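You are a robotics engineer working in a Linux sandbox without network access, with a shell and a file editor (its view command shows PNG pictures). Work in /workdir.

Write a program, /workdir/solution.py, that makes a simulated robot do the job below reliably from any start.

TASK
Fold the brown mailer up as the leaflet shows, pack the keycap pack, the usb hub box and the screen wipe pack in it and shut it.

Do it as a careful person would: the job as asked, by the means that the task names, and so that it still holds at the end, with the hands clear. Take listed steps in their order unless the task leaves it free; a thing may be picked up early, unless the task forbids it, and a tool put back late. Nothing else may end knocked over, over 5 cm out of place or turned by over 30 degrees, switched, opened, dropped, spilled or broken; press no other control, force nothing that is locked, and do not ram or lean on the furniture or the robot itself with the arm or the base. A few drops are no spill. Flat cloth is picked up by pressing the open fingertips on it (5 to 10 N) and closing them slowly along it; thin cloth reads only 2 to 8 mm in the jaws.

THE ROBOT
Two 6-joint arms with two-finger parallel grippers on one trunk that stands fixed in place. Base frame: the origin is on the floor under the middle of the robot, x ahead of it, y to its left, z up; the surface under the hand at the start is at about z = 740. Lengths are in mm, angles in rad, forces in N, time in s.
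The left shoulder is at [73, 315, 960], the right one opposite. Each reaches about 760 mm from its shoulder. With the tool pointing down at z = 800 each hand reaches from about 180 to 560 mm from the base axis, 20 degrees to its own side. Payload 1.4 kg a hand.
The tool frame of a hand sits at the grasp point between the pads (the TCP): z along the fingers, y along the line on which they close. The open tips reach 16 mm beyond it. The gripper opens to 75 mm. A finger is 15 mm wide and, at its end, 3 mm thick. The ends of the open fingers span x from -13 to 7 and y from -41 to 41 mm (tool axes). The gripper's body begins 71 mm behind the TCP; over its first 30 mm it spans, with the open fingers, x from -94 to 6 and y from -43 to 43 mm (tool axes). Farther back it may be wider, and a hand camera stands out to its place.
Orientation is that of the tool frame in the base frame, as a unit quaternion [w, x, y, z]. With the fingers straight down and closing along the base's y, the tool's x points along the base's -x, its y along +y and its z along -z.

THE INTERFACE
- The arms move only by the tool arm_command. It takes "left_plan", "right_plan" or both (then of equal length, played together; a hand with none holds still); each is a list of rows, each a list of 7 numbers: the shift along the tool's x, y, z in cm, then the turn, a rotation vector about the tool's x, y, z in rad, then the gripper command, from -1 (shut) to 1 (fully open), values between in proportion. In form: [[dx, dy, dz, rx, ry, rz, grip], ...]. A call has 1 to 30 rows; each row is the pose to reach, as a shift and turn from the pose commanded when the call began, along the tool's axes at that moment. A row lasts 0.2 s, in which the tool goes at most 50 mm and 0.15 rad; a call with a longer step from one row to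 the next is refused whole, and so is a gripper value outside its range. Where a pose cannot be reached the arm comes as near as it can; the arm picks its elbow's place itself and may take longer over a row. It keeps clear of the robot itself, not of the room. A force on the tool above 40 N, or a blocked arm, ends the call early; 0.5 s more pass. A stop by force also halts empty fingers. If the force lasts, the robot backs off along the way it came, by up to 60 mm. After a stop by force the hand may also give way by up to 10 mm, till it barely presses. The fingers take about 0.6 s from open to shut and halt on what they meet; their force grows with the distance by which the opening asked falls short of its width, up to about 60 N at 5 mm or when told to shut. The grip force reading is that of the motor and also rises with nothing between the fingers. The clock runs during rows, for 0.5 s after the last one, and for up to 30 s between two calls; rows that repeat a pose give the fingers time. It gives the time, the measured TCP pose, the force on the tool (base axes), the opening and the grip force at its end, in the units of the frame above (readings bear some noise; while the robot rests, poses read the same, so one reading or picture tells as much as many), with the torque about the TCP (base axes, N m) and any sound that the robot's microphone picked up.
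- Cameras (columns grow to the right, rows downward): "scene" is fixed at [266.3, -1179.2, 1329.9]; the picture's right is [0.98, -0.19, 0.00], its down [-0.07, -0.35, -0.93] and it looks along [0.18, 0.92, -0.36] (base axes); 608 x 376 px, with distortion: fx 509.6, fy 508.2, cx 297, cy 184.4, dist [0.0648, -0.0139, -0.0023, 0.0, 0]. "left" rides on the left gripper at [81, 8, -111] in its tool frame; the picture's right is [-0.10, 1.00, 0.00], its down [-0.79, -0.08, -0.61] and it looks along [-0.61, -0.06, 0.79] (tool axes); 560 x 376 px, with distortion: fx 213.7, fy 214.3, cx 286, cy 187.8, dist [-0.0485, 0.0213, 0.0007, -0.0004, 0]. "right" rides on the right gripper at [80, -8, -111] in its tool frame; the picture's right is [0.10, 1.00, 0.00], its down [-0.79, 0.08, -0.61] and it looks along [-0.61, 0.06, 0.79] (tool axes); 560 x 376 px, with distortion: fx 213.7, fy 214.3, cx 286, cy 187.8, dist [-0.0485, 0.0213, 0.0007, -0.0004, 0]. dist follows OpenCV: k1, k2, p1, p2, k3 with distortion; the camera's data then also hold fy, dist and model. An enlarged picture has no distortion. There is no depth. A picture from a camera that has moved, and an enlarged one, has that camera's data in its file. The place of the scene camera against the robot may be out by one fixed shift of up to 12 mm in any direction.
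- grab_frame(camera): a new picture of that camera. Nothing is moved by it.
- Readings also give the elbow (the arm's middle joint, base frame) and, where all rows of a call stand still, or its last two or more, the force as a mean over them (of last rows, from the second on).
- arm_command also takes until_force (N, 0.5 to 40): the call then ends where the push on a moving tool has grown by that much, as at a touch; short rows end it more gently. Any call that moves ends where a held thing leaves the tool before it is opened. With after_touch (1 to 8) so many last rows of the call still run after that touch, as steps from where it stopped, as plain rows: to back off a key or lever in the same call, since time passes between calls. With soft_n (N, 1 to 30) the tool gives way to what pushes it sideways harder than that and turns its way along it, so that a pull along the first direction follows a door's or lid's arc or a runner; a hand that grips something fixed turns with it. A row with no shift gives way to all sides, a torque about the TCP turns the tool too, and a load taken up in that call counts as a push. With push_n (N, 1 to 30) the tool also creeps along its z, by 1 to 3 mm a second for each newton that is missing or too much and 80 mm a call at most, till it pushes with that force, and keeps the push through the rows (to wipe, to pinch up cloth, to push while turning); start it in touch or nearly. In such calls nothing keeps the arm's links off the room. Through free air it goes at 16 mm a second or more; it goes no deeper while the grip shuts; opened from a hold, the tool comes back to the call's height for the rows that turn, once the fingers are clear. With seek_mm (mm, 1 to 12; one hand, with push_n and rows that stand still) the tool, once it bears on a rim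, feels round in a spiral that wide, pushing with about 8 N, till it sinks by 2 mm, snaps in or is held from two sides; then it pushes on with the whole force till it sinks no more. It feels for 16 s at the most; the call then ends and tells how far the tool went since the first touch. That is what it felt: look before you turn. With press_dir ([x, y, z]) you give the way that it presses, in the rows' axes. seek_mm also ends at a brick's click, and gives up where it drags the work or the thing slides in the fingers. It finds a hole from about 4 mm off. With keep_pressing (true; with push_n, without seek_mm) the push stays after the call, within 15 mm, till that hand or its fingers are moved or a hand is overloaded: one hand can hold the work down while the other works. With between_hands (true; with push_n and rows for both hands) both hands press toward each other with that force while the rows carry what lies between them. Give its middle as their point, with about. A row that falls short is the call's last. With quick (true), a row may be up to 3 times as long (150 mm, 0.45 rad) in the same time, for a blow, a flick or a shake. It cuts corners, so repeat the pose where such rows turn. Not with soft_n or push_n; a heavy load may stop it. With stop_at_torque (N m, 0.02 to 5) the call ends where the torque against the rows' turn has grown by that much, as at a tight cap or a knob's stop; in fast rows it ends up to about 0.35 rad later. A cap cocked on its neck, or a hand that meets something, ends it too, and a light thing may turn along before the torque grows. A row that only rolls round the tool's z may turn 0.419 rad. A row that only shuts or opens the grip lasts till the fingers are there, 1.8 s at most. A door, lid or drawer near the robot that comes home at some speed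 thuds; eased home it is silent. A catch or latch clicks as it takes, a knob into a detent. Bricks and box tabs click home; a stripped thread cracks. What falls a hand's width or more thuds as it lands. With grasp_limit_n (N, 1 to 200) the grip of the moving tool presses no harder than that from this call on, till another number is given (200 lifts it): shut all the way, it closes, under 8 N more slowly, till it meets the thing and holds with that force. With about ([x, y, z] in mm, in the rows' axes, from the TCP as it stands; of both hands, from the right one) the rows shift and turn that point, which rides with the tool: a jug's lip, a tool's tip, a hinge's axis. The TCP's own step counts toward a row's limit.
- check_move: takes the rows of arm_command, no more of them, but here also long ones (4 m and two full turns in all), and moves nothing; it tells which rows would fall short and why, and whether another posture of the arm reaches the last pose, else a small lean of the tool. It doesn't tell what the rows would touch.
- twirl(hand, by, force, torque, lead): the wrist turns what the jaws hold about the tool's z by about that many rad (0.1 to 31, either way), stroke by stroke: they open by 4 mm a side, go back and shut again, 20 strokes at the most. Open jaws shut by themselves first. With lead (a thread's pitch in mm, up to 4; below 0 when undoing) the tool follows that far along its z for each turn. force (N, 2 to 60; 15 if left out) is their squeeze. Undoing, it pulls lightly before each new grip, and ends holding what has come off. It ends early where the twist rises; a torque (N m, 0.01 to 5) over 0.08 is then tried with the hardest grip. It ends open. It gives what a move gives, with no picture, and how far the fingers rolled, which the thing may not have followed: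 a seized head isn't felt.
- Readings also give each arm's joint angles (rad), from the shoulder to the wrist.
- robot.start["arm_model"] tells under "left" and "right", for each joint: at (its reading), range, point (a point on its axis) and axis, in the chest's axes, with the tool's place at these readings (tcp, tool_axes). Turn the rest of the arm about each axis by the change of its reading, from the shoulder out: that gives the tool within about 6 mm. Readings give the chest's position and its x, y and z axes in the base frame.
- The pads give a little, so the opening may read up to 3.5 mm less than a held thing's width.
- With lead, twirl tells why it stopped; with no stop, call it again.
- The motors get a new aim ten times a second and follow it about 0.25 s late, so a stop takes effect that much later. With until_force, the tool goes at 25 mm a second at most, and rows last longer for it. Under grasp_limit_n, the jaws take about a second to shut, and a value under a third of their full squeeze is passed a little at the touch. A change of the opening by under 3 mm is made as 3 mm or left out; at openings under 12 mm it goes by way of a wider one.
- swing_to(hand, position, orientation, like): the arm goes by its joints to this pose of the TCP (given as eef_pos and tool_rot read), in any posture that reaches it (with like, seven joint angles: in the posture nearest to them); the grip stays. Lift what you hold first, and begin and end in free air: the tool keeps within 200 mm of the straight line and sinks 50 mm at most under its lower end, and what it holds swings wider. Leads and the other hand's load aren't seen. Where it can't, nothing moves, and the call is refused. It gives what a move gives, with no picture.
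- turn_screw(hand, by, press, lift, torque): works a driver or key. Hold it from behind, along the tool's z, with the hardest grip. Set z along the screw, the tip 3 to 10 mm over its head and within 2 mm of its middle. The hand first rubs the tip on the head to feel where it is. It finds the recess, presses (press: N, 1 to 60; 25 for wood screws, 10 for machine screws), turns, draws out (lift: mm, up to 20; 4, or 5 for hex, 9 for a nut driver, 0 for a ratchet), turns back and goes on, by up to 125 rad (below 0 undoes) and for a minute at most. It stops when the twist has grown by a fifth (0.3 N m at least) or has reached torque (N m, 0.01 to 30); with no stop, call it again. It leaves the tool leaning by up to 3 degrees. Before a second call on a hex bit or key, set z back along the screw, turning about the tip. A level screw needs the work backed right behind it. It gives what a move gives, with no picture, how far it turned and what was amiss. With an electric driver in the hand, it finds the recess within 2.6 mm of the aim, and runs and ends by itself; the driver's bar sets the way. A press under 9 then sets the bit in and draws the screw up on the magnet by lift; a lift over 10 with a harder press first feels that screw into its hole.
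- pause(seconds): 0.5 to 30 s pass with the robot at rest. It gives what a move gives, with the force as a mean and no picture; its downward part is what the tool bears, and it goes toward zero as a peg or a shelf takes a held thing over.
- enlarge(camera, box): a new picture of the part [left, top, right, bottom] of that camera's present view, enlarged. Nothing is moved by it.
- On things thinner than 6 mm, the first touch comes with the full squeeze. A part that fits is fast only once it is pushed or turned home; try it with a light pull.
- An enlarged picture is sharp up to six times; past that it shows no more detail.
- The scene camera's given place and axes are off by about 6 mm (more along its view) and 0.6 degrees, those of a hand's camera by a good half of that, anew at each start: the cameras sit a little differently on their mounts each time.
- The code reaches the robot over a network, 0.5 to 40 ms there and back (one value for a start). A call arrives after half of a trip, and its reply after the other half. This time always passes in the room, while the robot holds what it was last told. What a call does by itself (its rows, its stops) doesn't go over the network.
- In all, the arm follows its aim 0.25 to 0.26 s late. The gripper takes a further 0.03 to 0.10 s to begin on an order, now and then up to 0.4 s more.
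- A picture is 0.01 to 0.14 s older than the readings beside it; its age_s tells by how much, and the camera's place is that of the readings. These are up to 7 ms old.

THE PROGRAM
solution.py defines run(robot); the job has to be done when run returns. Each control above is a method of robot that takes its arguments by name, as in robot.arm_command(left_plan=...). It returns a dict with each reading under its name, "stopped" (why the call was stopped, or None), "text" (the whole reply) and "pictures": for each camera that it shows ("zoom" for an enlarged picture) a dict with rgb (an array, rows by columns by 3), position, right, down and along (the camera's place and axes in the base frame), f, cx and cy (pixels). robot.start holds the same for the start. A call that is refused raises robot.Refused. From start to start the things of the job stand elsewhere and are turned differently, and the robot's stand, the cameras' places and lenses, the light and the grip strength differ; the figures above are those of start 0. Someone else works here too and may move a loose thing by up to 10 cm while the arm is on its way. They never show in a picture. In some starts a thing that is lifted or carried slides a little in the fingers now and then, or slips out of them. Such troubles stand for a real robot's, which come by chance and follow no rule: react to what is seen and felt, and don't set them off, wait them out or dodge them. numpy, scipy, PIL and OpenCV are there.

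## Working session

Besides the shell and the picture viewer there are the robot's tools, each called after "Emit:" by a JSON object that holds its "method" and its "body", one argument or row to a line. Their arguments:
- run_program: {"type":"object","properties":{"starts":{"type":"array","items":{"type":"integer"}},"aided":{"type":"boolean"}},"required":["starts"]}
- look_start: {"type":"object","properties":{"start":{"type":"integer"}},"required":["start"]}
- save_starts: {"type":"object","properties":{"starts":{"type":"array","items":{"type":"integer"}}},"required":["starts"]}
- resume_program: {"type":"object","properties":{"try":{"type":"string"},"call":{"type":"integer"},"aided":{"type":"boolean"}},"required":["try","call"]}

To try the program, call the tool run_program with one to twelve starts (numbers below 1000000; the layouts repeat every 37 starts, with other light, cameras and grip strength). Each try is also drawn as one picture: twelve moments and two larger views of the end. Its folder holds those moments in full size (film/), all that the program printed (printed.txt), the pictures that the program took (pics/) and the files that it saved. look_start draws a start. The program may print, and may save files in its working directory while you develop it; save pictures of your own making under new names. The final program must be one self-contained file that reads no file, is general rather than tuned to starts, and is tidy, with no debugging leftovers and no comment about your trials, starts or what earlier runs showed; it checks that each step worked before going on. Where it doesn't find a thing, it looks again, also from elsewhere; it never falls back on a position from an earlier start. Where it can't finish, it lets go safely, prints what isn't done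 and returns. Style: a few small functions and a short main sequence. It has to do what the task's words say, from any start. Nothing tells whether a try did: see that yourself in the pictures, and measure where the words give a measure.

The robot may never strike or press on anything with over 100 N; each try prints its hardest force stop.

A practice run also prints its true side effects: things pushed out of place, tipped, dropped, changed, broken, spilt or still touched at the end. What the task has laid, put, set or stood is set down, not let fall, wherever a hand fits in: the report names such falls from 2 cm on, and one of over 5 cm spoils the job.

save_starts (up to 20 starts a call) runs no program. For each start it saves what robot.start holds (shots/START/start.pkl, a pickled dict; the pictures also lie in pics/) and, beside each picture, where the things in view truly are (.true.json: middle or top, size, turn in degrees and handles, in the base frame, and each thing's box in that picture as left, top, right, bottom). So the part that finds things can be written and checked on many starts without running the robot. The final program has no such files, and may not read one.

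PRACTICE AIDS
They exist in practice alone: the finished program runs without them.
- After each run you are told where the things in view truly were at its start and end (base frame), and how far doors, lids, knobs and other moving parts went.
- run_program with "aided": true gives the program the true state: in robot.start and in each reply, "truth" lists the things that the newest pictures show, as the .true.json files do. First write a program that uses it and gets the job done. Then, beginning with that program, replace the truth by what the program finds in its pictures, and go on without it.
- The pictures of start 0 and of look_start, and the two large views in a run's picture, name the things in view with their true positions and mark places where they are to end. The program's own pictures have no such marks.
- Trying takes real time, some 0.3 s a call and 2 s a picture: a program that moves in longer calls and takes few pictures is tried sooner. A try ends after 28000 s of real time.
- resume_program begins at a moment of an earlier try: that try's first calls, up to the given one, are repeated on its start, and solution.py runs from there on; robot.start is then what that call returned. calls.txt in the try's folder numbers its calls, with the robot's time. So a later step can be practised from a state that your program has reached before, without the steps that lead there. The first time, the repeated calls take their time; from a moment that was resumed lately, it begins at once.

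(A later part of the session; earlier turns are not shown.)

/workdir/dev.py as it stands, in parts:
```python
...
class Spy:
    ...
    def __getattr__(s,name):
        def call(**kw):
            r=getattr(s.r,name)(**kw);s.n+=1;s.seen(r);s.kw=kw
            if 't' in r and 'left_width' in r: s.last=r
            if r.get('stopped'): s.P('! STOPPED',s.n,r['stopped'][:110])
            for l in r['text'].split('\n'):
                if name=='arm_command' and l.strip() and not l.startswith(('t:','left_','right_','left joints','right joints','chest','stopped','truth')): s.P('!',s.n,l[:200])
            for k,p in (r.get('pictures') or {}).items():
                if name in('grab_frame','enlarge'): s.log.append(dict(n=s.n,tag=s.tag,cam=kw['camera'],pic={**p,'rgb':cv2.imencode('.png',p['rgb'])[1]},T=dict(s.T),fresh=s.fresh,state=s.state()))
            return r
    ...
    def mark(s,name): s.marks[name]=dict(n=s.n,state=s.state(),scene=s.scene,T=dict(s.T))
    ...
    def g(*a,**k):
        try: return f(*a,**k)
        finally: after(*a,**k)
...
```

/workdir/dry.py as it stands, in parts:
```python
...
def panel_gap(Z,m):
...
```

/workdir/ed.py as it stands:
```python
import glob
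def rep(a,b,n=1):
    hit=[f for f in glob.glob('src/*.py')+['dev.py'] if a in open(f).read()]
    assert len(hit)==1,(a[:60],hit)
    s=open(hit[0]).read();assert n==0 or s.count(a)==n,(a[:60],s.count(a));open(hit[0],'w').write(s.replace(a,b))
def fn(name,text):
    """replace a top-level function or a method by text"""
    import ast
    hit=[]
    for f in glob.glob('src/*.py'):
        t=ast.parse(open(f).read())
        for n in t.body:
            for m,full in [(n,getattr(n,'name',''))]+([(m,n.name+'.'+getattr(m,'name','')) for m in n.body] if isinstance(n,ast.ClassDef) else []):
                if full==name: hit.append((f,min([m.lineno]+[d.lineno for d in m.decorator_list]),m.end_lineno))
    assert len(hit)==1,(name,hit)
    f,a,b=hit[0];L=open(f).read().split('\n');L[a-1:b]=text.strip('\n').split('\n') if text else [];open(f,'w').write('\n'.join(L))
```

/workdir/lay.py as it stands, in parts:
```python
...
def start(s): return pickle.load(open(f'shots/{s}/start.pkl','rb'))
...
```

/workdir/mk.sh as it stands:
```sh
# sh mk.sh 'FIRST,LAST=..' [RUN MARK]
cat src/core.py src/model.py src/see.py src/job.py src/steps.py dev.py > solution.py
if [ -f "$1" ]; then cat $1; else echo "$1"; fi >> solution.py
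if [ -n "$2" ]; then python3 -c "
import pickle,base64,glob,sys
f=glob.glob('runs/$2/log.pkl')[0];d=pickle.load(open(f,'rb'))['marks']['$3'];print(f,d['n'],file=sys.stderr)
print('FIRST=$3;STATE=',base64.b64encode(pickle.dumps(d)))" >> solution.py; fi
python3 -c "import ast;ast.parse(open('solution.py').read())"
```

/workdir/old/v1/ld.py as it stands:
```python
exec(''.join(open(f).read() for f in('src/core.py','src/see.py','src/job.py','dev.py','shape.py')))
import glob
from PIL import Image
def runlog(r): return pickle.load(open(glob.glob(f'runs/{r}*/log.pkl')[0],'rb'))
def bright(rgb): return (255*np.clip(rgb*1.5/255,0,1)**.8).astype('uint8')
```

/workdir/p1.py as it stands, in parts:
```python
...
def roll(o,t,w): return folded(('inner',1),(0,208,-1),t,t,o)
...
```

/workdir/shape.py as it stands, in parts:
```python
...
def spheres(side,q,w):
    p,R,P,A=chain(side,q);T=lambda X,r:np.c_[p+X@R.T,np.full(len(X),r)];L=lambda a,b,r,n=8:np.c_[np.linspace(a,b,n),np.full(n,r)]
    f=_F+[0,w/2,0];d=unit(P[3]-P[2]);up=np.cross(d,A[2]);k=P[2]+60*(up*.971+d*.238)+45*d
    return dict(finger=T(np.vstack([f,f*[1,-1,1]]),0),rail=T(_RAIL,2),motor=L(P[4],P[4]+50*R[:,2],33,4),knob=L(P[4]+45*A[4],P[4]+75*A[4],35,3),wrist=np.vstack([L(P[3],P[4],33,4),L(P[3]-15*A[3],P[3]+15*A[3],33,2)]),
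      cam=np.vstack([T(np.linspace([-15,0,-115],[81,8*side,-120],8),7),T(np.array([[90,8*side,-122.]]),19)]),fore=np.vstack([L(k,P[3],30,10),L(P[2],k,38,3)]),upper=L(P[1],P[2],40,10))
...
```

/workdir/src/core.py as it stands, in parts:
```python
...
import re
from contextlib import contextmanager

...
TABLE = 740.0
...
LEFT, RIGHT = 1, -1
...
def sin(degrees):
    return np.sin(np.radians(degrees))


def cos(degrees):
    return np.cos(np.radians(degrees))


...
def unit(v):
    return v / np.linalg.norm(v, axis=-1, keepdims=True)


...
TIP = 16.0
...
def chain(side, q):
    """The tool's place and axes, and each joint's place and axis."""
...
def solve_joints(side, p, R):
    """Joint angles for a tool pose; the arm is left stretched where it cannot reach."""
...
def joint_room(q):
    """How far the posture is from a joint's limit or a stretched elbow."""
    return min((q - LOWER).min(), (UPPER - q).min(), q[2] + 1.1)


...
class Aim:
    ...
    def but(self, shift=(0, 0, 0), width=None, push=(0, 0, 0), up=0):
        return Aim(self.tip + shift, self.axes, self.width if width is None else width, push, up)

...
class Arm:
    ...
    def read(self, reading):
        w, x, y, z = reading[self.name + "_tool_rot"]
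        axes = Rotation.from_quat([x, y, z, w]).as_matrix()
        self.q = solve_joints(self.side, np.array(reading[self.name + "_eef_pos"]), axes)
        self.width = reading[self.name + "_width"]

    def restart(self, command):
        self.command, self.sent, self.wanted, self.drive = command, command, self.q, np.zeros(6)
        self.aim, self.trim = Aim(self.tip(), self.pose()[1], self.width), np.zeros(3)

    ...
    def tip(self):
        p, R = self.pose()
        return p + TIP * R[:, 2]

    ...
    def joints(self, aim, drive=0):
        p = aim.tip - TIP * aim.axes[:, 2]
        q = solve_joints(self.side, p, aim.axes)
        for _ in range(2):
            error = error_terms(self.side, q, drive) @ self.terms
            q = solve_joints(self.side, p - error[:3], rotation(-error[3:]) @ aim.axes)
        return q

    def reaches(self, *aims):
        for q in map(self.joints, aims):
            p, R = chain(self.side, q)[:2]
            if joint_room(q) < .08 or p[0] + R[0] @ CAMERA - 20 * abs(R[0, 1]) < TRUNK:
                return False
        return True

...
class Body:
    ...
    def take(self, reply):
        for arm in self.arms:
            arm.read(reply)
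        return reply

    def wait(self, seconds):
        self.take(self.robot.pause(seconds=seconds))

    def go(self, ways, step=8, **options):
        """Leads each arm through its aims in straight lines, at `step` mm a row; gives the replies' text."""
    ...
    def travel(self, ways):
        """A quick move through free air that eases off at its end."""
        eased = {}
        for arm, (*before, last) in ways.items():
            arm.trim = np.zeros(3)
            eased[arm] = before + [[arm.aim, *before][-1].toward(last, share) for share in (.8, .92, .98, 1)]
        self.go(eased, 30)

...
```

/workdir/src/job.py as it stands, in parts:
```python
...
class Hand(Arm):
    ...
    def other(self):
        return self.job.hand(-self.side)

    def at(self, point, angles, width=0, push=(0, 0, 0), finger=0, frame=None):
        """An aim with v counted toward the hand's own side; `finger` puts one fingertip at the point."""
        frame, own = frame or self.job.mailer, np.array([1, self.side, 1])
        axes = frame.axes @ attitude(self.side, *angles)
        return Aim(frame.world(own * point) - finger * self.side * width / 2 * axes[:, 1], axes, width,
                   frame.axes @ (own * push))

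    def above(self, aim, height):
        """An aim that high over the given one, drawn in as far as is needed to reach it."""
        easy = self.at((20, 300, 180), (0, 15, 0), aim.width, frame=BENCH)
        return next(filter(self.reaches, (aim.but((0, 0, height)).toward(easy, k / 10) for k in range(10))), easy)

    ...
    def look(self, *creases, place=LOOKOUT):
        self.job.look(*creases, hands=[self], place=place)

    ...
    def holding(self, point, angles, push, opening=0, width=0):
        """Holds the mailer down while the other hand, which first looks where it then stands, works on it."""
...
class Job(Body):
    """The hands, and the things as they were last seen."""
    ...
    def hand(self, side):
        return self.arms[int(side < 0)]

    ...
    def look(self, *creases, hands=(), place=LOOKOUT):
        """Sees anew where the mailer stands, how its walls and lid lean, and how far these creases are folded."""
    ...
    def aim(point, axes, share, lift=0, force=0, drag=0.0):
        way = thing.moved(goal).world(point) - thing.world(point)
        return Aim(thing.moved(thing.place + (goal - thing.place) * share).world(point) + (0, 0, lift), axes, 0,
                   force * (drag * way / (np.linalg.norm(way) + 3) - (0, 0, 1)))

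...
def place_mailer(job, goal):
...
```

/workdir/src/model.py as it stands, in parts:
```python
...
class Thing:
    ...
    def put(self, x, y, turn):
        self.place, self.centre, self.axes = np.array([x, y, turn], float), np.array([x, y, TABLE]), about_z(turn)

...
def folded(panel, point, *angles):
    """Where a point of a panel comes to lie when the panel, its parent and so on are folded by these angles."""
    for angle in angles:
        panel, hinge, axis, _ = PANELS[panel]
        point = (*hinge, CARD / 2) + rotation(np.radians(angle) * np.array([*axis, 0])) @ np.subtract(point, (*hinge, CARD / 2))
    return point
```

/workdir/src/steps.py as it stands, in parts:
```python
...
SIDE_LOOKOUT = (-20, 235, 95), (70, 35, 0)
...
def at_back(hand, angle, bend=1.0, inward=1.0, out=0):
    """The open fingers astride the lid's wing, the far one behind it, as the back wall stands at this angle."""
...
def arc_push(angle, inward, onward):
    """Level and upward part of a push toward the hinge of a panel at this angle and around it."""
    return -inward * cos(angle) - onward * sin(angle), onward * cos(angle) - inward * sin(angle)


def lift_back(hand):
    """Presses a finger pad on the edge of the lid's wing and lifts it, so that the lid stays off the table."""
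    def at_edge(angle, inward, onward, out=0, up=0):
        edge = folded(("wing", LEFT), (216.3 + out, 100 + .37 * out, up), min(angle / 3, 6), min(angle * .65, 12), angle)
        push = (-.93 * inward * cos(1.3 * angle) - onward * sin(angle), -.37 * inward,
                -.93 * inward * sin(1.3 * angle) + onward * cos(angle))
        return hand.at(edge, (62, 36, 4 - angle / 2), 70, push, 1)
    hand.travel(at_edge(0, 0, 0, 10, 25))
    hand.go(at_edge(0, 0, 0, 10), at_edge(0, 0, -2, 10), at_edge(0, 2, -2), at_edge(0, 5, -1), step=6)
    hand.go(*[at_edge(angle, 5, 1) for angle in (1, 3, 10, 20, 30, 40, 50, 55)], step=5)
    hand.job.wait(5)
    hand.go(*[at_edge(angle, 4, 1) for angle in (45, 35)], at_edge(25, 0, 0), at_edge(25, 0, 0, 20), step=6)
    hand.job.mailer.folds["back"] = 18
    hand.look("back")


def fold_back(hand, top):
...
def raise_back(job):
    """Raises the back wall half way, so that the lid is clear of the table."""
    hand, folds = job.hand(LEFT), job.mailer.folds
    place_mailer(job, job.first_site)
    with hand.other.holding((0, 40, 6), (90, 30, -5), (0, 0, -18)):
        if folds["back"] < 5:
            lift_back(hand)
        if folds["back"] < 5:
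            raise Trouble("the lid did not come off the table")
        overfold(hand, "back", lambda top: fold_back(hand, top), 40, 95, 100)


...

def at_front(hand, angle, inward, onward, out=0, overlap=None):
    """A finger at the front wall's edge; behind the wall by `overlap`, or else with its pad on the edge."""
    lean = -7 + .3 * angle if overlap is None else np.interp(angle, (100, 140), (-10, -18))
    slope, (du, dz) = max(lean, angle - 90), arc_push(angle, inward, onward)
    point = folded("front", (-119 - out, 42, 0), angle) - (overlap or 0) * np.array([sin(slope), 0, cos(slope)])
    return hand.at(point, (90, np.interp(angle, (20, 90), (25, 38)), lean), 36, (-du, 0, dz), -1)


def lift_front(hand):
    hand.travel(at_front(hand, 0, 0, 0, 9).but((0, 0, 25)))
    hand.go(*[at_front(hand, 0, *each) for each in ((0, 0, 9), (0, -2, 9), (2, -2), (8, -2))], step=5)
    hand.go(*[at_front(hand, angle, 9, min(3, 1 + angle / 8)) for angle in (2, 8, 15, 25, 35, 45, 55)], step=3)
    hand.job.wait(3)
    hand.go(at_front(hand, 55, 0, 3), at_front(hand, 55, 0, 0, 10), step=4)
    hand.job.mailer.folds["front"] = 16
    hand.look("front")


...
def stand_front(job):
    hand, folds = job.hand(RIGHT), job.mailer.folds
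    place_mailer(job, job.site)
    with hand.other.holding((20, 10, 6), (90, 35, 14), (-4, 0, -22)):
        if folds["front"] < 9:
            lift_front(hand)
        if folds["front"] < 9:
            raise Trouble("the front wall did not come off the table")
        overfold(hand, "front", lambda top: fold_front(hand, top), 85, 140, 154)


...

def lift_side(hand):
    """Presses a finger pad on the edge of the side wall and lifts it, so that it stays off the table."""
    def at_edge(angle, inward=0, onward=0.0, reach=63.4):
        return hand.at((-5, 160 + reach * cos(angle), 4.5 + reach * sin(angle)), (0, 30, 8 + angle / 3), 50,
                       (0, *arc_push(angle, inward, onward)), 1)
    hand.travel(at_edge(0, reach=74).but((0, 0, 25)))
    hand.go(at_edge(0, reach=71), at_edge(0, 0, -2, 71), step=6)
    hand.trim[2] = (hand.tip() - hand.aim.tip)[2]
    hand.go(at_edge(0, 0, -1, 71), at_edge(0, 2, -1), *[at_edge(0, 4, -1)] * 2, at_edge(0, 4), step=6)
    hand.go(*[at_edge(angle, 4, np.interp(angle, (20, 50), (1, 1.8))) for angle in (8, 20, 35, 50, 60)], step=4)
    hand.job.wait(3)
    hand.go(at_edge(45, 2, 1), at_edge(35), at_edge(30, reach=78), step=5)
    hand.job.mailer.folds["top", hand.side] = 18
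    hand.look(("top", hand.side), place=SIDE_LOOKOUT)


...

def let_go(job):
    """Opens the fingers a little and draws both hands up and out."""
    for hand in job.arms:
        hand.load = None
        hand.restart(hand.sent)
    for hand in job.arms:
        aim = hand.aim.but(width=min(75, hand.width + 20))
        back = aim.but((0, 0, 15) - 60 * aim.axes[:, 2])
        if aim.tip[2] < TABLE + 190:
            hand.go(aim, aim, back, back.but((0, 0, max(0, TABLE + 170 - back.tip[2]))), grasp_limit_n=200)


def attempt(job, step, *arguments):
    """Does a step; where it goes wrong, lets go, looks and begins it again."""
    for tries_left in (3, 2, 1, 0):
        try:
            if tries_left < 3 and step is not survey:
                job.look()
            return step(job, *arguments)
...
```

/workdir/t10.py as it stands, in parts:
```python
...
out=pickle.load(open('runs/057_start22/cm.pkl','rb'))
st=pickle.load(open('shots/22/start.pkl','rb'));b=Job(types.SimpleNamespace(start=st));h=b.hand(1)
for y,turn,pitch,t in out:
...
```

```bash
cd /workdir && cat > t12.py <<'EOF'
import sys;sys.argv=['','[]',0,0]
exec(open('dry.py').read())
st=pickle.load(open('shots/22/start.pkl','rb'));b=Job(types.SimpleNamespace(start=st));FAST=False
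for pl in((334,4,-1),(363,90,21),(280,0,0),(280,100,20)):
  b.mailer.put(*pl);print(pl)
  for nm,h,a in[('hold',b.hand(-1),lambda B:b.hand(-1).at((0,40,6),(90,30,-5))),('hold2',b.hand(-1),lambda B:b.hand(-1).at((0,178,6),(90,35,0),70)),('work',b.hand(1),lambda B:at_back(b.hand(1),B))]:
    o=[]
    for B in(60,70,80,90,100):
        b.mailer.folds.update(back=40);A=a(B);b.mailer.folds.update(back=B,lid=8)
        o.append(panel_gap(spheres(h.side,solve_joints(h.side,A.tip-TIP*A.axes[:,2],A.axes),A.width),b.mailer))
    print(' ',nm,str(o).replace("'",''))
EOF
python3 t12.py; grep -E "^ *(in|up|rel)" runs/028*/out.txt runs/027*/out.txt -h | head -10 | cut -c1-170
```

```text
(334, 4, -1)
  hold [(99, , ), (99, , ), (0, knob, tuck), (-35, knob, tuck), (-22, knob, tuck)]
  hold2 [(99, , ), (99, , ), (99, , ), (8, finger, (wing, -1)), (8, finger, (wing, -1))]
  work [(8, finger, (wing, 1)), (9, finger, (wing, 1)), (9, finger, (wing, 1)), (8, finger, (wing, 1)), (8, finger, (wing, 1))]
(363, 90, 21)
  hold [(99, , ), (99, , ), (-15, knob, tuck), (-36, knob, tuck), (-15, knob, tuck)]
  hold2 [(99, , ), (99, , ), (99, , ), (8, finger, (wing, -1)), (8, finger, (wing, -1))]
  work [(8, finger, (wing, 1)), (9, finger, (wing, 1)), (9, finger, (wing, 1)), (8, finger, (wing, 1)), (8, finger, (wing, 1))]
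(280, 0, 0)
  hold [(99, , ), (99, , ), (4, knob, tuck), (-33, knob, tuck), (-24, knob, tuck)]
  hold2 [(99, , ), (99, , ), (99, , ), (8, finger, (wing, -1)), (8, finger, (wing, -1))]
  work [(8, finger, (wing, 1)), (9, finger, (wing, 1)), (9, finger, (wing, 1)), (8, finger, (wing, 1)), (8, finger, (wing, 1))]
(280, 100, 20)
  hold [(99, , ), (99, , ), (-7, knob, tuck), (-32, knob, tuck), (-18, knob, tuck)]
  hold2 [(99, , ), (99, , ), (99, , ), (8, finger, (wing, -1)), (8, finger, (wing, -1))]
  work [(8, finger, (wing, 1)), (9, finger, (wing, 1)), (9, finger, (wing, 1)), (8, finger, (wing, 1)), (8, finger, (wing, 1))]
in #18 L[11 12 0]e[-9 2 -6]w0 R[-99 -40 5]e[2 2 2]w36
up2 #19 R[-98 -40 5]e[3 2 1]w36
up8 #20 R[-97 -40 10]e[3 2 0]w37 F=5
up15 #21 R[-96 -39 16]e[3 3 -1]w37 F=11
up25 #22 R[-94 -40 25]e[2 2 -2]w37 M[0 -1 1]0/0 F=21
up35 #23 R[-91 -40 30]e[0 2 -5]w37 F=26
up45 #24 R[-87 -41 36]e[-3 1 -6]w37 F=35
up55 #25 R[-83 -41 40]e[-7 1 -9]w36 F=40
rel #26 L[11 12 1]e[-9 2 -5]w0 R[-84 -40 59]e[-3 2 2]w36 F=15
rel #35 R[-71 -42 47]e[1 0 0]w36 F=62
```

```bash
cd /workdir && cat > t12.py <<'EOF'
import sys;sys.argv=['','[]',0,0]
exec(open('dry.py').read())
st=pickle.load(open('shots/22/start.pkl','rb'));b=Job(types.SimpleNamespace(start=st));FAST=False;h=b.hand(-1);w=b.hand(1)
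Z=lambda h,A:spheres(h.side,solve_joints(h.side,A.tip-TIP*A.axes[:,2],A.axes),A.width)
for P,att in(((0,40,6),(90,30,-15)),((0,40,6),(90,30,-25)),((-15,40,6),(90,28,-20)),((0,40,6),(60,28,-5)),((0,40,6),(45,28,5)),((0,40,6),(20,28,15)),((0,40,6),(70,28,-10))):
  o=[]
  for pl in((400,4,-1),(363,90,21),(280,0,0),(280,130,20)):
    b.mailer.put(*pl);A=h.at(P,att);g=[];ga=[]
    for B in(80,90,100):
        b.mailer.folds.update(back=B,lid=8);g.append(panel_gap(Z(h,A),b.mailer));ga.append(gap(Z(h,A),Z(w,at_back(w,B))))
    o.append((min(g)[:2],round(min(ga)[0]),round(float(joint_room(h.joints(A))),2),h.reaches(A)))
  print(P,att,str(o).replace("'",''))
EOF
python3 t12.py; sh mk.sh "LAST=5;TRIES=1;FINE=('lift_front',)" 061_start0 5
```

```text
(0, 40, 6) (90, 30, -15) [((-34, knob), 89, 0.95, True), ((-33, knob), 89, 0.92, True), ((-36, knob), 81, 0.53, True), ((-33, knob), 89, 1.08, True)]
(0, 40, 6) (90, 30, -25) [((-11, knob), 89, 0.8, True), ((-20, knob), 89, 0.91, True), ((1, knob), 79, 0.42, True), ((-11, knob), 89, 0.93, True)]
(-15, 40, 6) (90, 28, -20) [((-12, knob), 79, 0.84, True), ((-22, knob), 86, 0.94, True), ((0, knob), 69, 0.46, True), ((-12, knob), 79, 0.97, True)]
(0, 40, 6) (60, 28, -5) [((-32, knob), 70, 1.06, True), ((-36, knob), 70, 1.26, True), ((-36, knob), 60, 0.65, True), ((-32, knob), 70, 1.2, True)]
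(0, 40, 6) (45, 28, 5) [((-34, knob), 72, 1.09, True), ((-31, knob), 72, 1.2, True), ((-30, knob), 72, 0.65, False), ((-34, knob), 72, 1.23, True)]
(0, 40, 6) (20, 28, 15) [((-32, knob), 102, 1.0, True), ((-34, knob), 102, 1.28, True), ((-36, knob), 95, 0.56, False), ((-32, knob), 102, 1.13, True)]
(0, 40, 6) (70, 28, -10) [((-35, knob), 70, 1.02, True), ((-32, knob), 77, 1.27, True), ((-36, knob), 58, 0.61, True), ((-35, knob), 70, 1.16, True)]runs/061_start0/log.pkl 117
```

Emit:
{"method": "resume_program", "body": {
  "try": "061_start0",
  "call": 117,
  "aided": true
}}

```text
start 0: the program ran to its end; ended at 246 s after 42 calls; force stops 0; side effects: parcel is still touched; picture: runs/062_start0/film.png
truly, at the start (base frame, mm): brown mailer middle [417.0, 91.0, 741.0], turned -55.0 degrees; keycap pack middle [545.0, 467.0, 749.0], turned 97.0 degrees; brown mailer inside top [420.0, 93.0, 743.0], turned -55.0 degrees; usb hub box middle [441.0, 410.0, 749.0], turned 167.0 degrees; screen wipe pack middle [451.0, -262.0, 748.0], turned -85.0 degrees; brown mailer front wall middle [345.0, 40.0, 741.0], turned to 0.0 degrees (shut 90.0, open 0.0); brown mailer right front ear middle [412.0, -53.0, 741.0], turned to -0.0 degrees (shut 90.0, open 0.0); brown mailer left front ear middle [279.0, 135.0, 741.0], turned to -0.0 degrees (shut 90.0, open 0.0); brown mailer right outer wall middle [489.0, -11.0, 741.0], turned to -0.0 degrees (shut 90.0, open 0.0); brown mailer left outer wall middle [344.0, 193.0, 741.0], turned to -0.0 degrees (shut 90.0, open 0.0); brown mailer right wall top middle [509.0, -40.0, 741.0], turned to 0.0 degrees (shut 90.0, open 0.0); brown mailer left wall top middle [324.0, 221.0, 741.0], turned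 to 0.0 degrees (shut 90.0, open 0.0); brown mailer right inner wall middle [529.0, -68.0, 741.0], turned to 0.0 degrees (shut 90.0, open 0.0); brown mailer back wall middle [489.0, 142.0, 741.0], turned to -0.0 degrees (shut 90.0, open 0.0); brown mailer left inner wall middle [304.0, 249.0, 741.0], turned to 0.0 degrees (shut 90.0, open 0.0); brown mailer right back ear middle [554.0, 47.0, 741.0], turned to 0.0 degrees (shut 90.0, open 0.0)
truly, at the end (base frame, mm): brown mailer middle [382.0, 0.0, 741.0], turned -87.0 degrees; keycap pack middle [545.0, 467.0, 749.0], turned 97.0 degrees; brown mailer inside top [386.0, 0.0, 743.0], turned -87.0 degrees; usb hub box middle [441.0, 410.0, 749.0], turned 167.0 degrees; screen wipe pack middle [469.0, -296.0, 748.0], turned 10.0 degrees; brown mailer back wall middle [464.0, 3.0, 760.0], turned to 35.9 degrees (shut 90.0, open 0.0); brown mailer left outer wall middle [376.0, 124.0, 742.0], turned to 0.0 degrees (shut 90.0, open 0.0); brown mailer left back ear middle [458.0, 118.0, 759.0], turned to 0.0 degrees (shut 90.0, open 0.0); brown mailer front wall middle [295.0, -4.0, 742.0], turned to 0.0 degrees (shut 90.0, open 0.0); brown mailer left wall top middle [375.0, 159.0, 742.0], turned to 0.1 degrees (shut 90.0, open 0.0); brown mailer lid middle [534.0, 7.0, 810.0], turned to -0.3 degrees (shut 90.0, open 0.0); brown mailer left front ear middle [290.0, 110.0, 742.0], turned to 0.0 degrees (shut 90.0, open 0.0); brown mailer right back ear middle [468.0, -111.0, 759.0], turned to 0.0 degrees (shut 90.0, open 0.0); brown mailer right outer wall middle [388.0, -125.0, 742.0], turned to 0.1 degrees (shut 90.0, open 0.0); brown mailer left lid wing middle [529.0, 112.0, 811.0], turned to 1.3 degrees (shut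 90.0, open 0.0); brown mailer right front ear middle [301.0, -119.0, 742.0], turned to 0.0 degrees (shut 90.0, open 0.0)
truly, parts that move: brown mailer front wall turns from 90 (shut) to 0 (open) degrees: 0 at the start, 0 to 9.2 on the way, 0 at the end; brown mailer right front ear turns from 90 (shut) to 0 (open) degrees: -0 at the start, -0 to -0 on the way, 0 at the end; brown mailer left front ear turns from 90 (shut) to 0 (open) degrees: -0 at the start, -0 to -0 on the way, 0 at the end; brown mailer right outer wall turns from 90 (shut) to 0 (open) degrees: -0 at the start, -0 to 0.1 on the way, 0.1 at the end; brown mailer left outer wall turns from 90 (shut) to 0 (open) degrees: -0 at the start, -0 to -0 on the way, 0 at the end; brown mailer right wall top turns from 90 (shut) to 0 (open) degrees: 0 at the start, 0 to 0.1 on the way, 0.1 at the end; brown mailer left wall top turns from 90 (shut) to 0 (open) degrees: 0 at the start, 0 to 0.1 on the way, 0.1 at the end; brown mailer right inner wall turns from 90 (shut) to 0 (open) degrees: 0 at the start, 0 to 0 on the way, -0 at the end
```

```bash
cd /workdir; sed -n '/holding/,$p' runs/062*/out.txt | cut -c1-150
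```

```text
   holding #135 L[18 11 30]e[-2 1 -1]w0 R[-44 -147 199]e[-3 0 -1]w0 M[-1 -1 0]
   holding #136 L[19 10 14]e[-1 0 0]w0
   holding #137 L[15 14 2]e[-5 4 -4]w0f26
 look r #140 [366 -3 2] a=0.96 err[ 0.4 -0.3 0.3] B=37(36) Lid=-1(-0)
   lift_front #141 L[15 14 2]e[-5 4 -4]w0 R[-111 -45 25]e[-1 -3 -3]w36 M[0 0 0]
   . #142 R[-111 -44 6]e[-1 -2 4]w36f10
   . #143 R[-111 -44 5]e[-1 -2 3]w36f14
   . #144 R[-110 -44 5]e[-9 -2 3]w37f10
   lift_front #145 R[-101 -44 6]e[0 -2 4]w37f10
   . #146 R[-100 -43 6]e[1 -1 1]w37
   . #147 R[-99 -43 9]e[1 -1 -1]w37 F=4
   . #148 R[-98 -43 15]e[1 -1 -2]w37 F=9
   . #149 L[16 14 2]e[-4 3 -4]w0 R[-33 -25 53]e[63 17 26]w36 M[1 0 1] F=0
   . #150 R[-25 -33 51]e[66 9 16]w36
   . #151 R[-23 -37 52]e[61 5 9]w36
   lift_front #152 R[-21 -42 49]e[54 0 0]w36
   wait #153 L[16 14 2]e[-5 3 -4]w0 R[-23 -42 49]e[53 0 0]w36
   . #154 R[-48 -42 49]e[27 0 0]w36
   lift_front #155 R[-82 -45 56]e[0 -3 -1]w36
 look r #158 [367 -4 2] a=0.97 err[ 0.4 -0.5 -0.3] F=2(0)
== FAIL Trouble('the front wall did not come off the table') ['run:1312', 'stand_front:957']
```

```bash
cd /workdir && cat > x.py <<'EOF'
def test(b):
    S.st=lambda *a:None
    h=b.hand(RIGHT);b.look()
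    F=lambda:round(S.T['front wall']['now'])
    with h.other.holding((20, 10, 6), (90, 27, 14), (-4, 0, -25)):
      for pitch,l0,k,w in((25,-7,.3,36),(10,-7,.3,36),(0,-7,.3,36),(25,-4,.9,70),(10,-4,.9,70),(25,-18,.3,36),(10,-18,.3,36),(40,-7,.3,36),(25,-7,.3,36)):
        def P(A,R,T,out=0):
            du,dz=arc_push(A,R,T);return h.at(folded('front',(-119-out,62,0),A)+(0,0,6.5*sin(pitch)),(90,pitch,l0+k*A),w,(-du,0,dz),-1)
        try:
            h.travel(P(0,0,0,9).but((0,0,25)));h.go(P(0,0,0,9),P(0,0,-2,9),step=5);o=[(h.tip()-h.aim.tip).round(1)[2]];h.go(P(0,2,-2),P(0,8,-2),P(0,11,0),step=5);o+=[(h.tip()-h.aim.tip).round(1)[::2],F()]
            for A in(7,13):
                h.go(P(A-3,11,A/6),P(A,11,A/6),step=3);o.append(F())
            o.append('|')
            for R in(9,7,6,5,4,3,2):
                if F()<4: break
                h.go(P(13,R,2));o.append(f'{R}:{F()}')
            h.go(P(0,3,0),P(0,0,0,9))
        except Trouble as e: o=[e];h.restart(h.sent)
        S.P(pitch,l0,k,w,*o)
EOF
sh mk.sh x.py 061_start0 5
```

```text
runs/061_start0/log.pkl 117
```

Emit:
{"method": "resume_program", "body": {
  "try": "061_start0",
  "call": 117,
  "aided": true
}}

```text
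start 0: the program ran to its end; ended at 285 s after 74 calls; force stops 0; side effects: none; picture: runs/063_start0/film.png
truly, at the start (base frame, mm): brown mailer middle [417.0, 91.0, 741.0], turned -55.0 degrees; keycap pack middle [545.0, 467.0, 749.0], turned 97.0 degrees; brown mailer inside top [420.0, 93.0, 743.0], turned -55.0 degrees; usb hub box middle [441.0, 410.0, 749.0], turned 167.0 degrees; screen wipe pack middle [451.0, -262.0, 748.0], turned -85.0 degrees; brown mailer front wall middle [345.0, 40.0, 741.0], turned to 0.0 degrees (shut 90.0, open 0.0); brown mailer right front ear middle [412.0, -53.0, 741.0], turned to -0.0 degrees (shut 90.0, open 0.0); brown mailer left front ear middle [279.0, 135.0, 741.0], turned to -0.0 degrees (shut 90.0, open 0.0); brown mailer right outer wall middle [489.0, -11.0, 741.0], turned to -0.0 degrees (shut 90.0, open 0.0); brown mailer left outer wall middle [344.0, 193.0, 741.0], turned to -0.0 degrees (shut 90.0, open 0.0); brown mailer right wall top middle [509.0, -40.0, 741.0], turned to 0.0 degrees (shut 90.0, open 0.0); brown mailer left wall top middle [324.0, 221.0, 741.0], turned to 0.0 degrees (shut 90.0, open 0.0); brown mailer right inner wall middle [529.0, -68.0, 741.0], turned to 0.0 degrees (shut 90.0, open 0.0); brown mailer back wall middle [489.0, 142.0, 741.0], turned to -0.0 degrees (shut 90.0, open 0.0); brown mailer left inner wall middle [304.0, 249.0, 741.0], turned to 0.0 degrees (shut 90.0, open 0.0); brown mailer right back ear middle [554.0, 47.0, 741.0], turned to 0.0 degrees (shut 90.0, open 0.0)
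truly, at the end (base frame, mm): brown mailer middle [374.0, 91.0, 741.0], turned -56.0 degrees; brown mailer inside top [377.0, 93.0, 743.0], turned -56.0 degrees; usb hub box middle [441.0, 410.0, 749.0], turned 167.0 degrees; screen wipe pack middle [469.0, -296.0, 748.0], turned 10.0 degrees; brown mailer right front ear middle [367.0, -53.0, 742.0], turned to 0.0 degrees (shut 90.0, open 0.0); brown mailer front wall middle [301.0, 42.0, 742.0], turned to 0.0 degrees (shut 90.0, open 0.0); brown mailer back wall middle [441.0, 136.0, 761.0], turned to 38.9 degrees (shut 90.0, open 0.0); brown mailer right outer wall middle [444.0, -13.0, 742.0], turned to 0.1 degrees (shut 90.0, open 0.0); brown mailer left back ear middle [376.0, 231.0, 760.0], turned to 0.0 degrees (shut 90.0, open 0.0); brown mailer lid middle [497.0, 174.0, 816.0], turned to 0.5 degrees (shut 90.0, open 0.0); brown mailer left outer wall middle [304.0, 194.0, 742.0], turned to 0.1 degrees (shut 90.0, open 0.0); brown mailer right wall top middle [464.0, -42.0, 742.0], turned to 0.0 degrees (shut 90.0, open 0.0); brown mailer right back ear middle [505.0, 40.0, 760.0], turned to 0.0 degrees (shut 90.0, open 0.0); brown mailer left lid wing middle [438.0, 261.0, 817.0], turned to 1.3 degrees (shut 90.0, open 0.0); brown mailer left front ear middle [238.0, 138.0, 742.0], turned to 0.0 degrees (shut 90.0, open 0.0); brown mailer right inner wall middle [483.0, -70.0, 742.0], turned to -0.0 degrees (shut 90.0, open 0.0)
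truly, parts that move: brown mailer front wall turns from 90 (shut) to 0 (open) degrees: 0 at the start, 0 to 9.9 on the way, 0 at the end; brown mailer right front ear turns from 90 (shut) to 0 (open) degrees: -0 at the start, -0 to -0 on the way, 0 at the end; brown mailer left front ear turns from 90 (shut) to 0 (open) degrees: -0 at the start, -0 to -0 on the way, 0 at the end; brown mailer right outer wall turns from 90 (shut) to 0 (open) degrees: -0 at the start, -0 to 0.1 on the way, 0.1 at the end; brown mailer left outer wall turns from 90 (shut) to 0 (open) degrees: -0 at the start, -0 to 0.1 on the way, 0.1 at the end; brown mailer right wall top turns from 90 (shut) to 0 (open) degrees: 0 at the start, 0 to 0.1 on the way, 0 at the end; brown mailer left wall top turns from 90 (shut) to 0 (open) degrees: 0 at the start, 0 to 0.1 on the way, 0.1 at the end; brown mailer right inner wall turns from 90 (shut) to 0 (open) degrees: 0 at the start, 0 to 0 on the way, -0 at the end
```

```bash
cd /workdir; cat runs/063*/out.txt | cut -c1-150
```

```text
 look 0 #122 [353 85 30] a=0.98 err[ 0.1 -1.4 -0.1] B=41(40) Lid=-1(1)
 look r #129 [354 85 30] a=0.98 err[ 0.3 -1.3 -0.2] B=41(40) Lid=-1(1)
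25 -7 0.3 36 0.6 [3.8 2.2] 0 0 0 |
10 -7 0.3 36 0.5 [6.9 2.2] 0 0 0 |
0 -7 0.3 36 0.4 [5.2 1.8] 0 4 10 | 9:10 7:0
25 -4 0.9 70 0.5 [6.9 2.9] 0 4 9 | 9:9 7:9 6:9 5:9 4:0
10 -4 0.9 70 0.2 [10.2  3.1] 0 0 0 |
25 -18 0.3 36 0.8 [60.8 44.5] 0 0 0 |
10 -18 0.3 36 0.9 [50.  36.8] 0 0 0 |
40 -7 0.3 36 0.9 [62.1 30.8] 0 0 0 |
25 -7 0.3 36 0.5 [67.2 32.8] 0 0 0 |
```

```bash
cd /workdir && cat > x.py <<'EOF'
def test(b):
    S.st=lambda *a:None
    h=b.hand(RIGHT);place_mailer(b,b.site);S.mark('p')
    F=lambda:round(S.T['front wall']['now'],1)
    with h.other.holding((20, 10, 6), (90, 27, 14), (-4, 0, -25)):
      for pitch,l0,k,w in((25,-5,1,62),(25,-8,-.33,50),(35,-8,-.33,50),(12,-5,1,62),(0,-5,1,62),(35,-5,1,62),(25,-15,0,36),(5,-8,-.33,50),(25,-3,1,75),(25,-5,1,62)):
        def P(A,R,T,out=0):
            du,dz=arc_push(A,R,T);return h.at(folded('front',(-119-out,50,0),A)+(0,0,6.5*sin(pitch)),(90,pitch,l0+k*A),w,(-du,0,dz),-1)
        e=lambda:(h.tip()-h.aim.tip).round(1)[::2]
        try:
            h.travel(P(0,0,0,7).but((0,0,25)));h.go(P(0,0,0,7),P(0,0,-4,7),step=5);o=[e()];h.go(P(0,3,-4),P(0,6,-5),P(0,6,-5),step=5);o+=[e()];h.go(P(0,8,-5),P(0,11,-5));o+=[e()];h.go(P(0,10,-2),P(0,10,0),step=5);o+=[e(),F(),round(h.width-w,1)]
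            for A in(7,13):
                h.go(P(A-3,10,A/6),P(A,10,A/6),step=3);o+=[e(),F()]
            o.append('|')
            for R in(8,7,6,5,4,3,2):
                if F()<4: break
                h.go(P(13,R,2));o.append(f'{R}:{F()}')
            h.go(P(0,3,0),P(0,0,0,9))
        except Trouble as x: o=[x];h.restart(h.sent)
        S.P(pitch,l0,k,w,*o)
EOF
sh mk.sh x.py 061_start0 5
```

```text
runs/061_start0/log.pkl 117
```

Emit:
{"method": "resume_program", "body": {
  "try": "061_start0",
  "call": 117,
  "aided": true
}}

```text
start 0: the program ran to its end; ended at 309 s after 92 calls; force stops 2, the hardest at 51 N; side effects: none; picture: runs/064_start0/film.png
truly, at the start (base frame, mm): brown mailer middle [417.0, 91.0, 741.0], turned -55.0 degrees; keycap pack middle [545.0, 467.0, 749.0], turned 97.0 degrees; brown mailer inside top [420.0, 93.0, 743.0], turned -55.0 degrees; usb hub box middle [441.0, 410.0, 749.0], turned 167.0 degrees; screen wipe pack middle [451.0, -262.0, 748.0], turned -85.0 degrees; brown mailer front wall middle [345.0, 40.0, 741.0], turned to 0.0 degrees (shut 90.0, open 0.0); brown mailer right front ear middle [412.0, -53.0, 741.0], turned to -0.0 degrees (shut 90.0, open 0.0); brown mailer left front ear middle [279.0, 135.0, 741.0], turned to -0.0 degrees (shut 90.0, open 0.0); brown mailer right outer wall middle [489.0, -11.0, 741.0], turned to -0.0 degrees (shut 90.0, open 0.0); brown mailer left outer wall middle [344.0, 193.0, 741.0], turned to -0.0 degrees (shut 90.0, open 0.0); brown mailer right wall top middle [509.0, -40.0, 741.0], turned to 0.0 degrees (shut 90.0, open 0.0); brown mailer left wall top middle [324.0, 221.0, 741.0], turned to 0.0 degrees (shut 90.0, open 0.0);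 brown mailer right inner wall middle [529.0, -68.0, 741.0], turned to 0.0 degrees (shut 90.0, open 0.0); brown mailer back wall middle [489.0, 142.0, 741.0], turned to -0.0 degrees (shut 90.0, open 0.0); brown mailer left inner wall middle [304.0, 249.0, 741.0], turned to 0.0 degrees (shut 90.0, open 0.0); brown mailer right back ear middle [554.0, 47.0, 741.0], turned to 0.0 degrees (shut 90.0, open 0.0)
truly, at the end (base frame, mm): brown mailer middle [389.0, -1.0, 742.0], turned -84.0 degrees; keycap pack middle [545.0, 467.0, 749.0], turned 97.0 degrees; brown mailer inside top [393.0, -1.0, 743.0], turned -84.0 degrees; usb hub box middle [441.0, 410.0, 749.0], turned 167.0 degrees; screen wipe pack middle [469.0, -296.0, 748.0], turned 10.0 degrees; brown mailer front wall middle [301.0, -11.0, 742.0], turned to -0.0 degrees (shut 90.0, open 0.0); brown mailer right front ear middle [315.0, -125.0, 742.0], turned to 0.0 degrees (shut 90.0, open 0.0); brown mailer back wall middle [470.0, 8.0, 760.0], turned to 36.1 degrees (shut 90.0, open 0.0); brown mailer left back ear middle [456.0, 122.0, 759.0], turned to 0.0 degrees (shut 90.0, open 0.0); brown mailer left outer wall middle [375.0, 123.0, 742.0], turned to 0.1 degrees (shut 90.0, open 0.0); brown mailer right outer wall middle [403.0, -126.0, 742.0], turned to 0.0 degrees (shut 90.0, open 0.0); brown mailer lid middle [540.0, 16.0, 811.0], turned to -0.3 degrees (shut 90.0, open 0.0); brown mailer right wall top middle [406.0, -160.0, 742.0], turned to 0.1 degrees (shut 90.0, open 0.0); brown mailer left wall top middle [371.0, 157.0, 742.0], turned to 0.1 degrees (shut 90.0, open 0.0); brown mailer left front ear middle [290.0, 103.0, 742.0], turned to 0.0 degrees (shut 90.0, open 0.0); brown mailer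 right back ear middle [482.0, -107.0, 759.0], turned to 0.0 degrees (shut 90.0, open 0.0)
truly, parts that move: brown mailer front wall turns from 90 (shut) to 0 (open) degrees: 0 at the start, 0 to 10.5 on the way, -0 at the end; brown mailer right front ear turns from 90 (shut) to 0 (open) degrees: -0 at the start, -0 to -0 on the way, 0 at the end; brown mailer left front ear turns from 90 (shut) to 0 (open) degrees: -0 at the start, -0 to -0 on the way, 0 at the end; brown mailer right outer wall turns from 90 (shut) to 0 (open) degrees: -0 at the start, -0 to 0.1 on the way, 0 at the end; brown mailer left outer wall turns from 90 (shut) to 0 (open) degrees: -0 at the start, -0 to 0.1 on the way, 0.1 at the end; brown mailer right wall top turns from 90 (shut) to 0 (open) degrees: 0 at the start, 0 to 0.2 on the way, 0.1 at the end; brown mailer left wall top turns from 90 (shut) to 0 (open) degrees: 0 at the start, 0 to 0.1 on the way, 0.1 at the end; brown mailer right inner wall turns from 90 (shut) to 0 (open) degrees: 0 at the start, 0 to 0 on the way, -0 at the end
```

```bash
cd /workdir; cat runs/064*/out.txt | cut -c1-170
```

```text
 look 0 #122 [353 84 30] a=0.98 err[ 0.1 -1.5 -0.2] B=41(40) Lid=-0(1)
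 look 0 #133 [367 -4 2] a=0.96 err[ 0.7 0.4 -0.2] B=37(36) Lid=-2(1)
 look r #140 [366 -5 2] a=0.97 err[ 0.4 -0.6 0.1] B=37(36) Lid=-2(-0)
25 -5 1 62 [-2.   0.3] [-7.1 -0.8] [1.3 0.3] [1.2 0.2] 0.0 -0.6 [ 1.7 -1.5] 4.6 [ 5.5 -2.7] 9.2 | 8:9.4 7:9.4 6:9.4 5:9.4 4:9.4 3:-0.0
25 -8 -0.33 50 [-2.6  0.6] [-7.9 -0.4] [7.7 1.8] [7.6 1.7] -0.0 1.4 [7.1 0.4] 5.4 [ 6.8 -1. ] 9.9 | 8:0.0
35 -8 -0.33 50 [-1.5  1. ] [-7.  -0.3] [9.1 1.6] [8.6 1.7] 0.0 1.4 [ 8.5 -0.5] 4.6 [ 8. -1.] 10.2 | 8:10.5 7:10.3 6:0.0
12 -5 1 62 [-1.9  0.4] [-1.3 -0.2] [8.8 1. ] [8.7 1. ] 0.0 1.3 [57.3 18.3] 0.0 [51.9 14.9] 0.0 |
! 186 right hand out of reach, approached as far as the arm can: row 2 (row 2: the arm would meet the other arm; short by 18.0 mm and 0.07 rad)
0 -5 1 62 a move fell short
! 187 left hand out of reach, approached as far as the arm can: row 1 (row 1: the arm would meet the other arm; short by 111.0 mm and 0.279 rad)
35 -5 1 62 a move fell short
! STOPPED 188 stopped in row 3 (left hand): the force on the tool passed its limit at 51 N (the readings are from after the 
! 188 stops so far: 1, the hardest at 51 N
25 -15 0 36 stopped in row 3 (left hand): the force on the tool passed its limit at 51 N (the readings are from after the stop); the commanded pose is now the measured on
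! 189 stops so far: 1, the hardest at 51 N
! 190 stops so far: 1, the hardest at 51 N
! 191 stops so far: 1, the hardest at 51 N
! 192 stops so far: 1, the hardest at 51 N
! 193 stops so far: 1, the hardest at 51 N
! 194 stops so far: 1, the hardest at 51 N
! 195 stops so far: 1, the hardest at 51 N
! 196 stops so far: 1, the hardest at 51 N
5 -8 -0.33 50 [-12.7  -1.6] [-17.9  -2.9] [ 7.9 -0.7] [ 7.9 -0.9] 0.3 -1.2 [ 8.3 -2.9] 4.7 [39.3 11.9] 0.1 |
! 197 stops so far: 1, the hardest at 51 N
! 198 stops so far: 1, the hardest at 51 N
! 199 stops so far: 1, the hardest at 51 N
! STOPPED 200 stopped in row 2 (left hand): the force on the tool passed its limit at 40 N (the readings are from after the 
! 200 stops so far: 2, the hardest at 51 N
25 -3 1 75 stopped in row 2 (left hand): the force on the tool passed its limit at 40 N (the readings are from after the stop); the commanded pose is now the measured one
! 201 stops so far: 2, the hardest at 51 N
! 202 stops so far: 2, the hardest at 51 N
! 203 stops so far: 2, the hardest at 51 N
! 204 stops so far: 2, the hardest at 51 N
! 205 stops so far: 2, the hardest at 51 N
! 206 stops so far: 2, the hardest at 51 N
! 207 stops so far: 2, the hardest at 51 N
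! 208 stops so far: 2, the hardest at 51 N
25 -5 1 62 [-2.   0.8] [-6.7 -0.3] [12.7  1.7] [12.5  1.8] 0.2 1.6 [61.9 25. ] 0.0 [56.8 26.4] 0.0 |
! 209 stops so far: 2, the hardest at 51 N
```

```bash
cd /workdir && python3 - <<'EOF'
from ed import *
rep("'stopped','truth'","'stopped','truth','stops so'")
fn('lift_back','''
def pry(hand, at_edge, inward, onward, top):
    """Lifts a flat panel by a finger pad pressed on its edge, and holds it up so that it then stays off the table."""
    hand.travel(at_edge(0, 0, 0, 10).but((0, 0, 25)))
    hand.go(at_edge(0, 0, 0, 8), at_edge(0, 0, -3, 8), step=5)
    hand.trim[2] = (hand.tip() - hand.aim.tip)[2]
    hand.go(at_edge(0, 0, -.5, 8), at_edge(0, 2, -1, 0), *[at_edge(0, 4, -1, 0)] * 2, step=5)
    way = unit(hand.aim.push * (1, 1, 0))
    hand.trim += way * np.clip((hand.tip() - hand.aim.tip) @ way, 0, 8)
    hand.go(*[at_edge(0, *push, 0) for push in ((1.5, -4), (1.5, -4), (inward, -4), (inward, -2), (inward, 0))])
    hand.go(*[at_edge(angle, inward, onward * min(1, angle / 12), 0) for angle in np.linspace(2, top, 8)], step=4)
    hand.job.wait(8)
    hand.go(at_edge(.75 * top, inward, onward, 0), at_edge(.55 * top, inward / 2, 0, 0), at_edge(.5 * top, 0, 0, 0),
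            at_edge(.5 * top, 0, 0, 18), step=5)


def lift_back(hand):
    def at_edge(angle, inward, onward, out, pitch=None):
        bend = min(.65 * angle, 10)
        edge = folded(("wing", LEFT), (216.3 + out, 100 + .37 * out, 0), .6 * bend, bend, angle) + (0, 0, 3)
        du, dz = arc_push(angle + bend / 2, inward, onward)
        return hand.at(edge, (66, pitch or least_pitch, 5, min(angle + bend, 32)), 66, (du, -.37 * inward, dz), 1)
    least_pitch = next((pitch for pitch in (26, 30, 34) if hand.reaches(at_edge(0, 0, 0, 10, pitch).but((0, 0, 25)))), 38)
    pry(hand, at_edge, 5, 1.2, 42)
    hand.job.mailer.folds["back"] = 18
    hand.look("back")
''')
rep('fold_back(hand, top), 40, 95, 100)','fold_back(hand, top), 33, 72, 74)')
rep('(0, 40, 6), (90, 30, -5), (0, 0, -18)','(-5, 35, 6), (90, 28, -12), (2, 0, -20)')
fn('at_front','''
def at_front(hand, angle, inward, onward, out, overlap):
    """The open fingers astride the front wall's edge, the near one `overlap` behind it."""
    lean = np.interp(angle, (100, 140), (-10, -18))
    slope, (du, dz) = max(lean, angle - 90), arc_push(angle, inward, onward)
    point = folded("front", (-119 - out, 42, 0), angle) - overlap * np.array([sin(slope), 0, cos(slope)])
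    return hand.at(point, (90, np.interp(angle, (20, 90), (25, 38)), lean), 36, (-du, 0, dz), -1)
''')
fn('lift_front','''
def lift_front(hand):
    def at_edge(angle, inward, onward, out):
        du, dz = arc_push(angle, inward, onward)
        return hand.at(folded("front", (-119 - out, 46, 0), angle) + (0, 0, 3), (90, 26, min(angle, 28) - 5), 62, (-du, 0, dz), -1)
    pry(hand, at_edge, 8.5, 3, 36)
    hand.job.mailer.folds["front"] = 16
    hand.look("front")
''')
rep('(20, 10, 6), (90, 35, 14), (-4, 0, -22)','(20, 10, 6), (90, 35, 14), (-5, 0, -22)')
fn('lift_side','''
def lift_side(hand):
    def at_edge(angle, inward, onward, out):
        reach = 63.4 + out
        return hand.at((-5, 160 + reach * cos(angle), 4.5 + reach * sin(angle)), (0, 28, 8 + angle / 3), 50,
                       (0, *arc_push(angle, inward, onward * np.interp(angle, (20, 50), (.55, 1)))), 1)
    pry(hand, at_edge, 4, 1.8, 60)
    hand.job.mailer.folds["top", hand.side] = 22
    hand.look(("top", hand.side), place=SIDE_LOOKOUT)
''')
fn('let_go','''
def let_go(job):
    """Opens the fingers a little, draws both hands up and out, and gives them a known command again."""
    for hand in job.arms:
        hand.load = None
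        hand.restart(hand.sent)
    for hand in sorted(job.arms, key=lambda hand: np.linalg.norm(hand.sent - hand.q)):
        aim = hand.aim.but(width=min(75, hand.width + 20))
        back = aim.but((0, 0, 15) - 60 * aim.axes[:, 2])
        if aim.tip[2] < TABLE + 190:
            with suppress(Trouble):
                hand.go(aim, aim, back, hand.above(back, max(0, TABLE + 170 - back.tip[2])), grasp_limit_n=200)
        p, R = chain(hand.side, hand.sent)[:2]
        with suppress(job.robot.Refused):
            job.take(job.robot.swing_to(hand=hand.name, position=p.tolist(),
                                        orientation=np.roll(Rotation.from_matrix(R).as_quat(), 1).tolist()))
        hand.restart(hand.sent)
''')
rep("import contextmanager","import contextmanager, suppress")
rep('''            for arm in self.arms:
                arm.sent = arm.q
''','''            for arm in self.arms:
                if reply["stopped"] or arm.name + " hand out of reach" in reply["text"]:
                    arm.sent = arm.q
''')
EOF
time python3 dry.py '[0,17,22,14,3,20]' 4 6 2>&1 | cut -c1-200; grep -rh "left the tool" runs/*/out.txt | head -3 | cut -c1-300
```

```text
start 0
  pry:61 lift_front:120 stand_front:143 10 {'arms': (-1.02, 'rail', 'rail', 9)}
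  pry:63 lift_front:120 stand_front:143 9 {'arms': (-1.18, 'rail', 'rail', 2)}
  fold_front:132 overfold:22 stand_front:146 36 {'arms': (7.13, 'rail', 'finger', 35)}
  fold_front:134 overfold:22 stand_front:146 20 {'arms': (7.13, 'rail', 'finger', 0)}
start 17
  slide:165 place_mailer:175 stand_front:140 30 {'panel': (-3.0, 'rail', ('wing', 1), 1, 27)}
  slide:166 place_mailer:175 stand_front:140 7 {'panel': (-3.0, 'rail', ('wing', 1), 1, 0)}
  pry:61 lift_front:120 stand_front:143 10 {'arms': (-1.02, 'rail', 'rail', 9)}
  pry:63 lift_front:120 stand_front:143 9 {'arms': (-1.18, 'rail', 'rail', 2)}
  fold_front:132 overfold:22 stand_front:146 36 {'arms': (7.13, 'rail', 'finger', 35)}
  fold_front:134 overfold:22 stand_front:146 20 {'arms': (7.13, 'rail', 'finger', 0)}
start 22
  pry:61 lift_front:120 stand_front:143 10 {'arms': (-1.02, 'rail', 'rail', 9)}
  pry:63 lift_front:120 stand_front:143 9 {'arms': (-1.18, 'rail', 'rail', 2)}
  fold_front:132 overfold:22 stand_front:146 36 {'arms': (7.13, 'rail', 'finger', 35)}
  fold_front:134 overfold:22 stand_front:146 20 {'arms': (7.13, 'rail', 'finger', 0)}
start 14
  pry:61 lift_front:120 stand_front:143 10 {'arms': (-1.02, 'rail', 'rail', 9)}
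  pry:63 lift_front:120 stand_front:143 9 {'arms': (-1.18, 'rail', 'rail', 2)}
  fold_front:132 overfold:22 stand_front:146 36 {'arms': (7.13, 'rail', 'finger', 35)}
  fold_front:134 overfold:22 stand_front:146 20 {'arms': (7.13, 'rail', 'finger', 0)}
start 3
  pry:61 lift_front:120 stand_front:143 10 {'arms': (-1.02, 'rail', 'rail', 9)}
  pry:63 lift_front:120 stand_front:143 9 {'arms': (-1.18, 'rail', 'rail', 2)}
  fold_front:132 overfold:22 stand_front:146 36 {'arms': (7.13, 'rail', 'finger', 35)}
  fold_front:134 overfold:22 stand_front:146 20 {'arms': (7.13, 'rail', 'finger', 0)}
start 20
  pry:61 lift_front:120 stand_front:143 10 {'arms': (-1.02, 'rail', 'rail', 9)}
  pry:63 lift_front:120 stand_front:143 9 {'arms': (-1.18, 'rail', 'rail', 2)}
  fold_front:132 overfold:22 stand_front:146 36 {'arms': (7.13, 'rail', 'finger', 35)}
  fold_front:134 overfold:22 stand_front:146 20 {'arms': (7.13, 'rail', 'finger', 0)}
STOPPED 99 stopped in row 4 (right hand): the held thing left the tool; the commanded pose is now the measured one
sol.Trouble: stopped in row 4 (right hand): the held thing left the tool; the commanded pose is now the measured one
STOPPED 188 stopped in row 2 (left hand): the held thing left the tool; the commanded pose is now the measured one
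real	0m55.781s
user	0m53.037s
sys	0m2.758s
```

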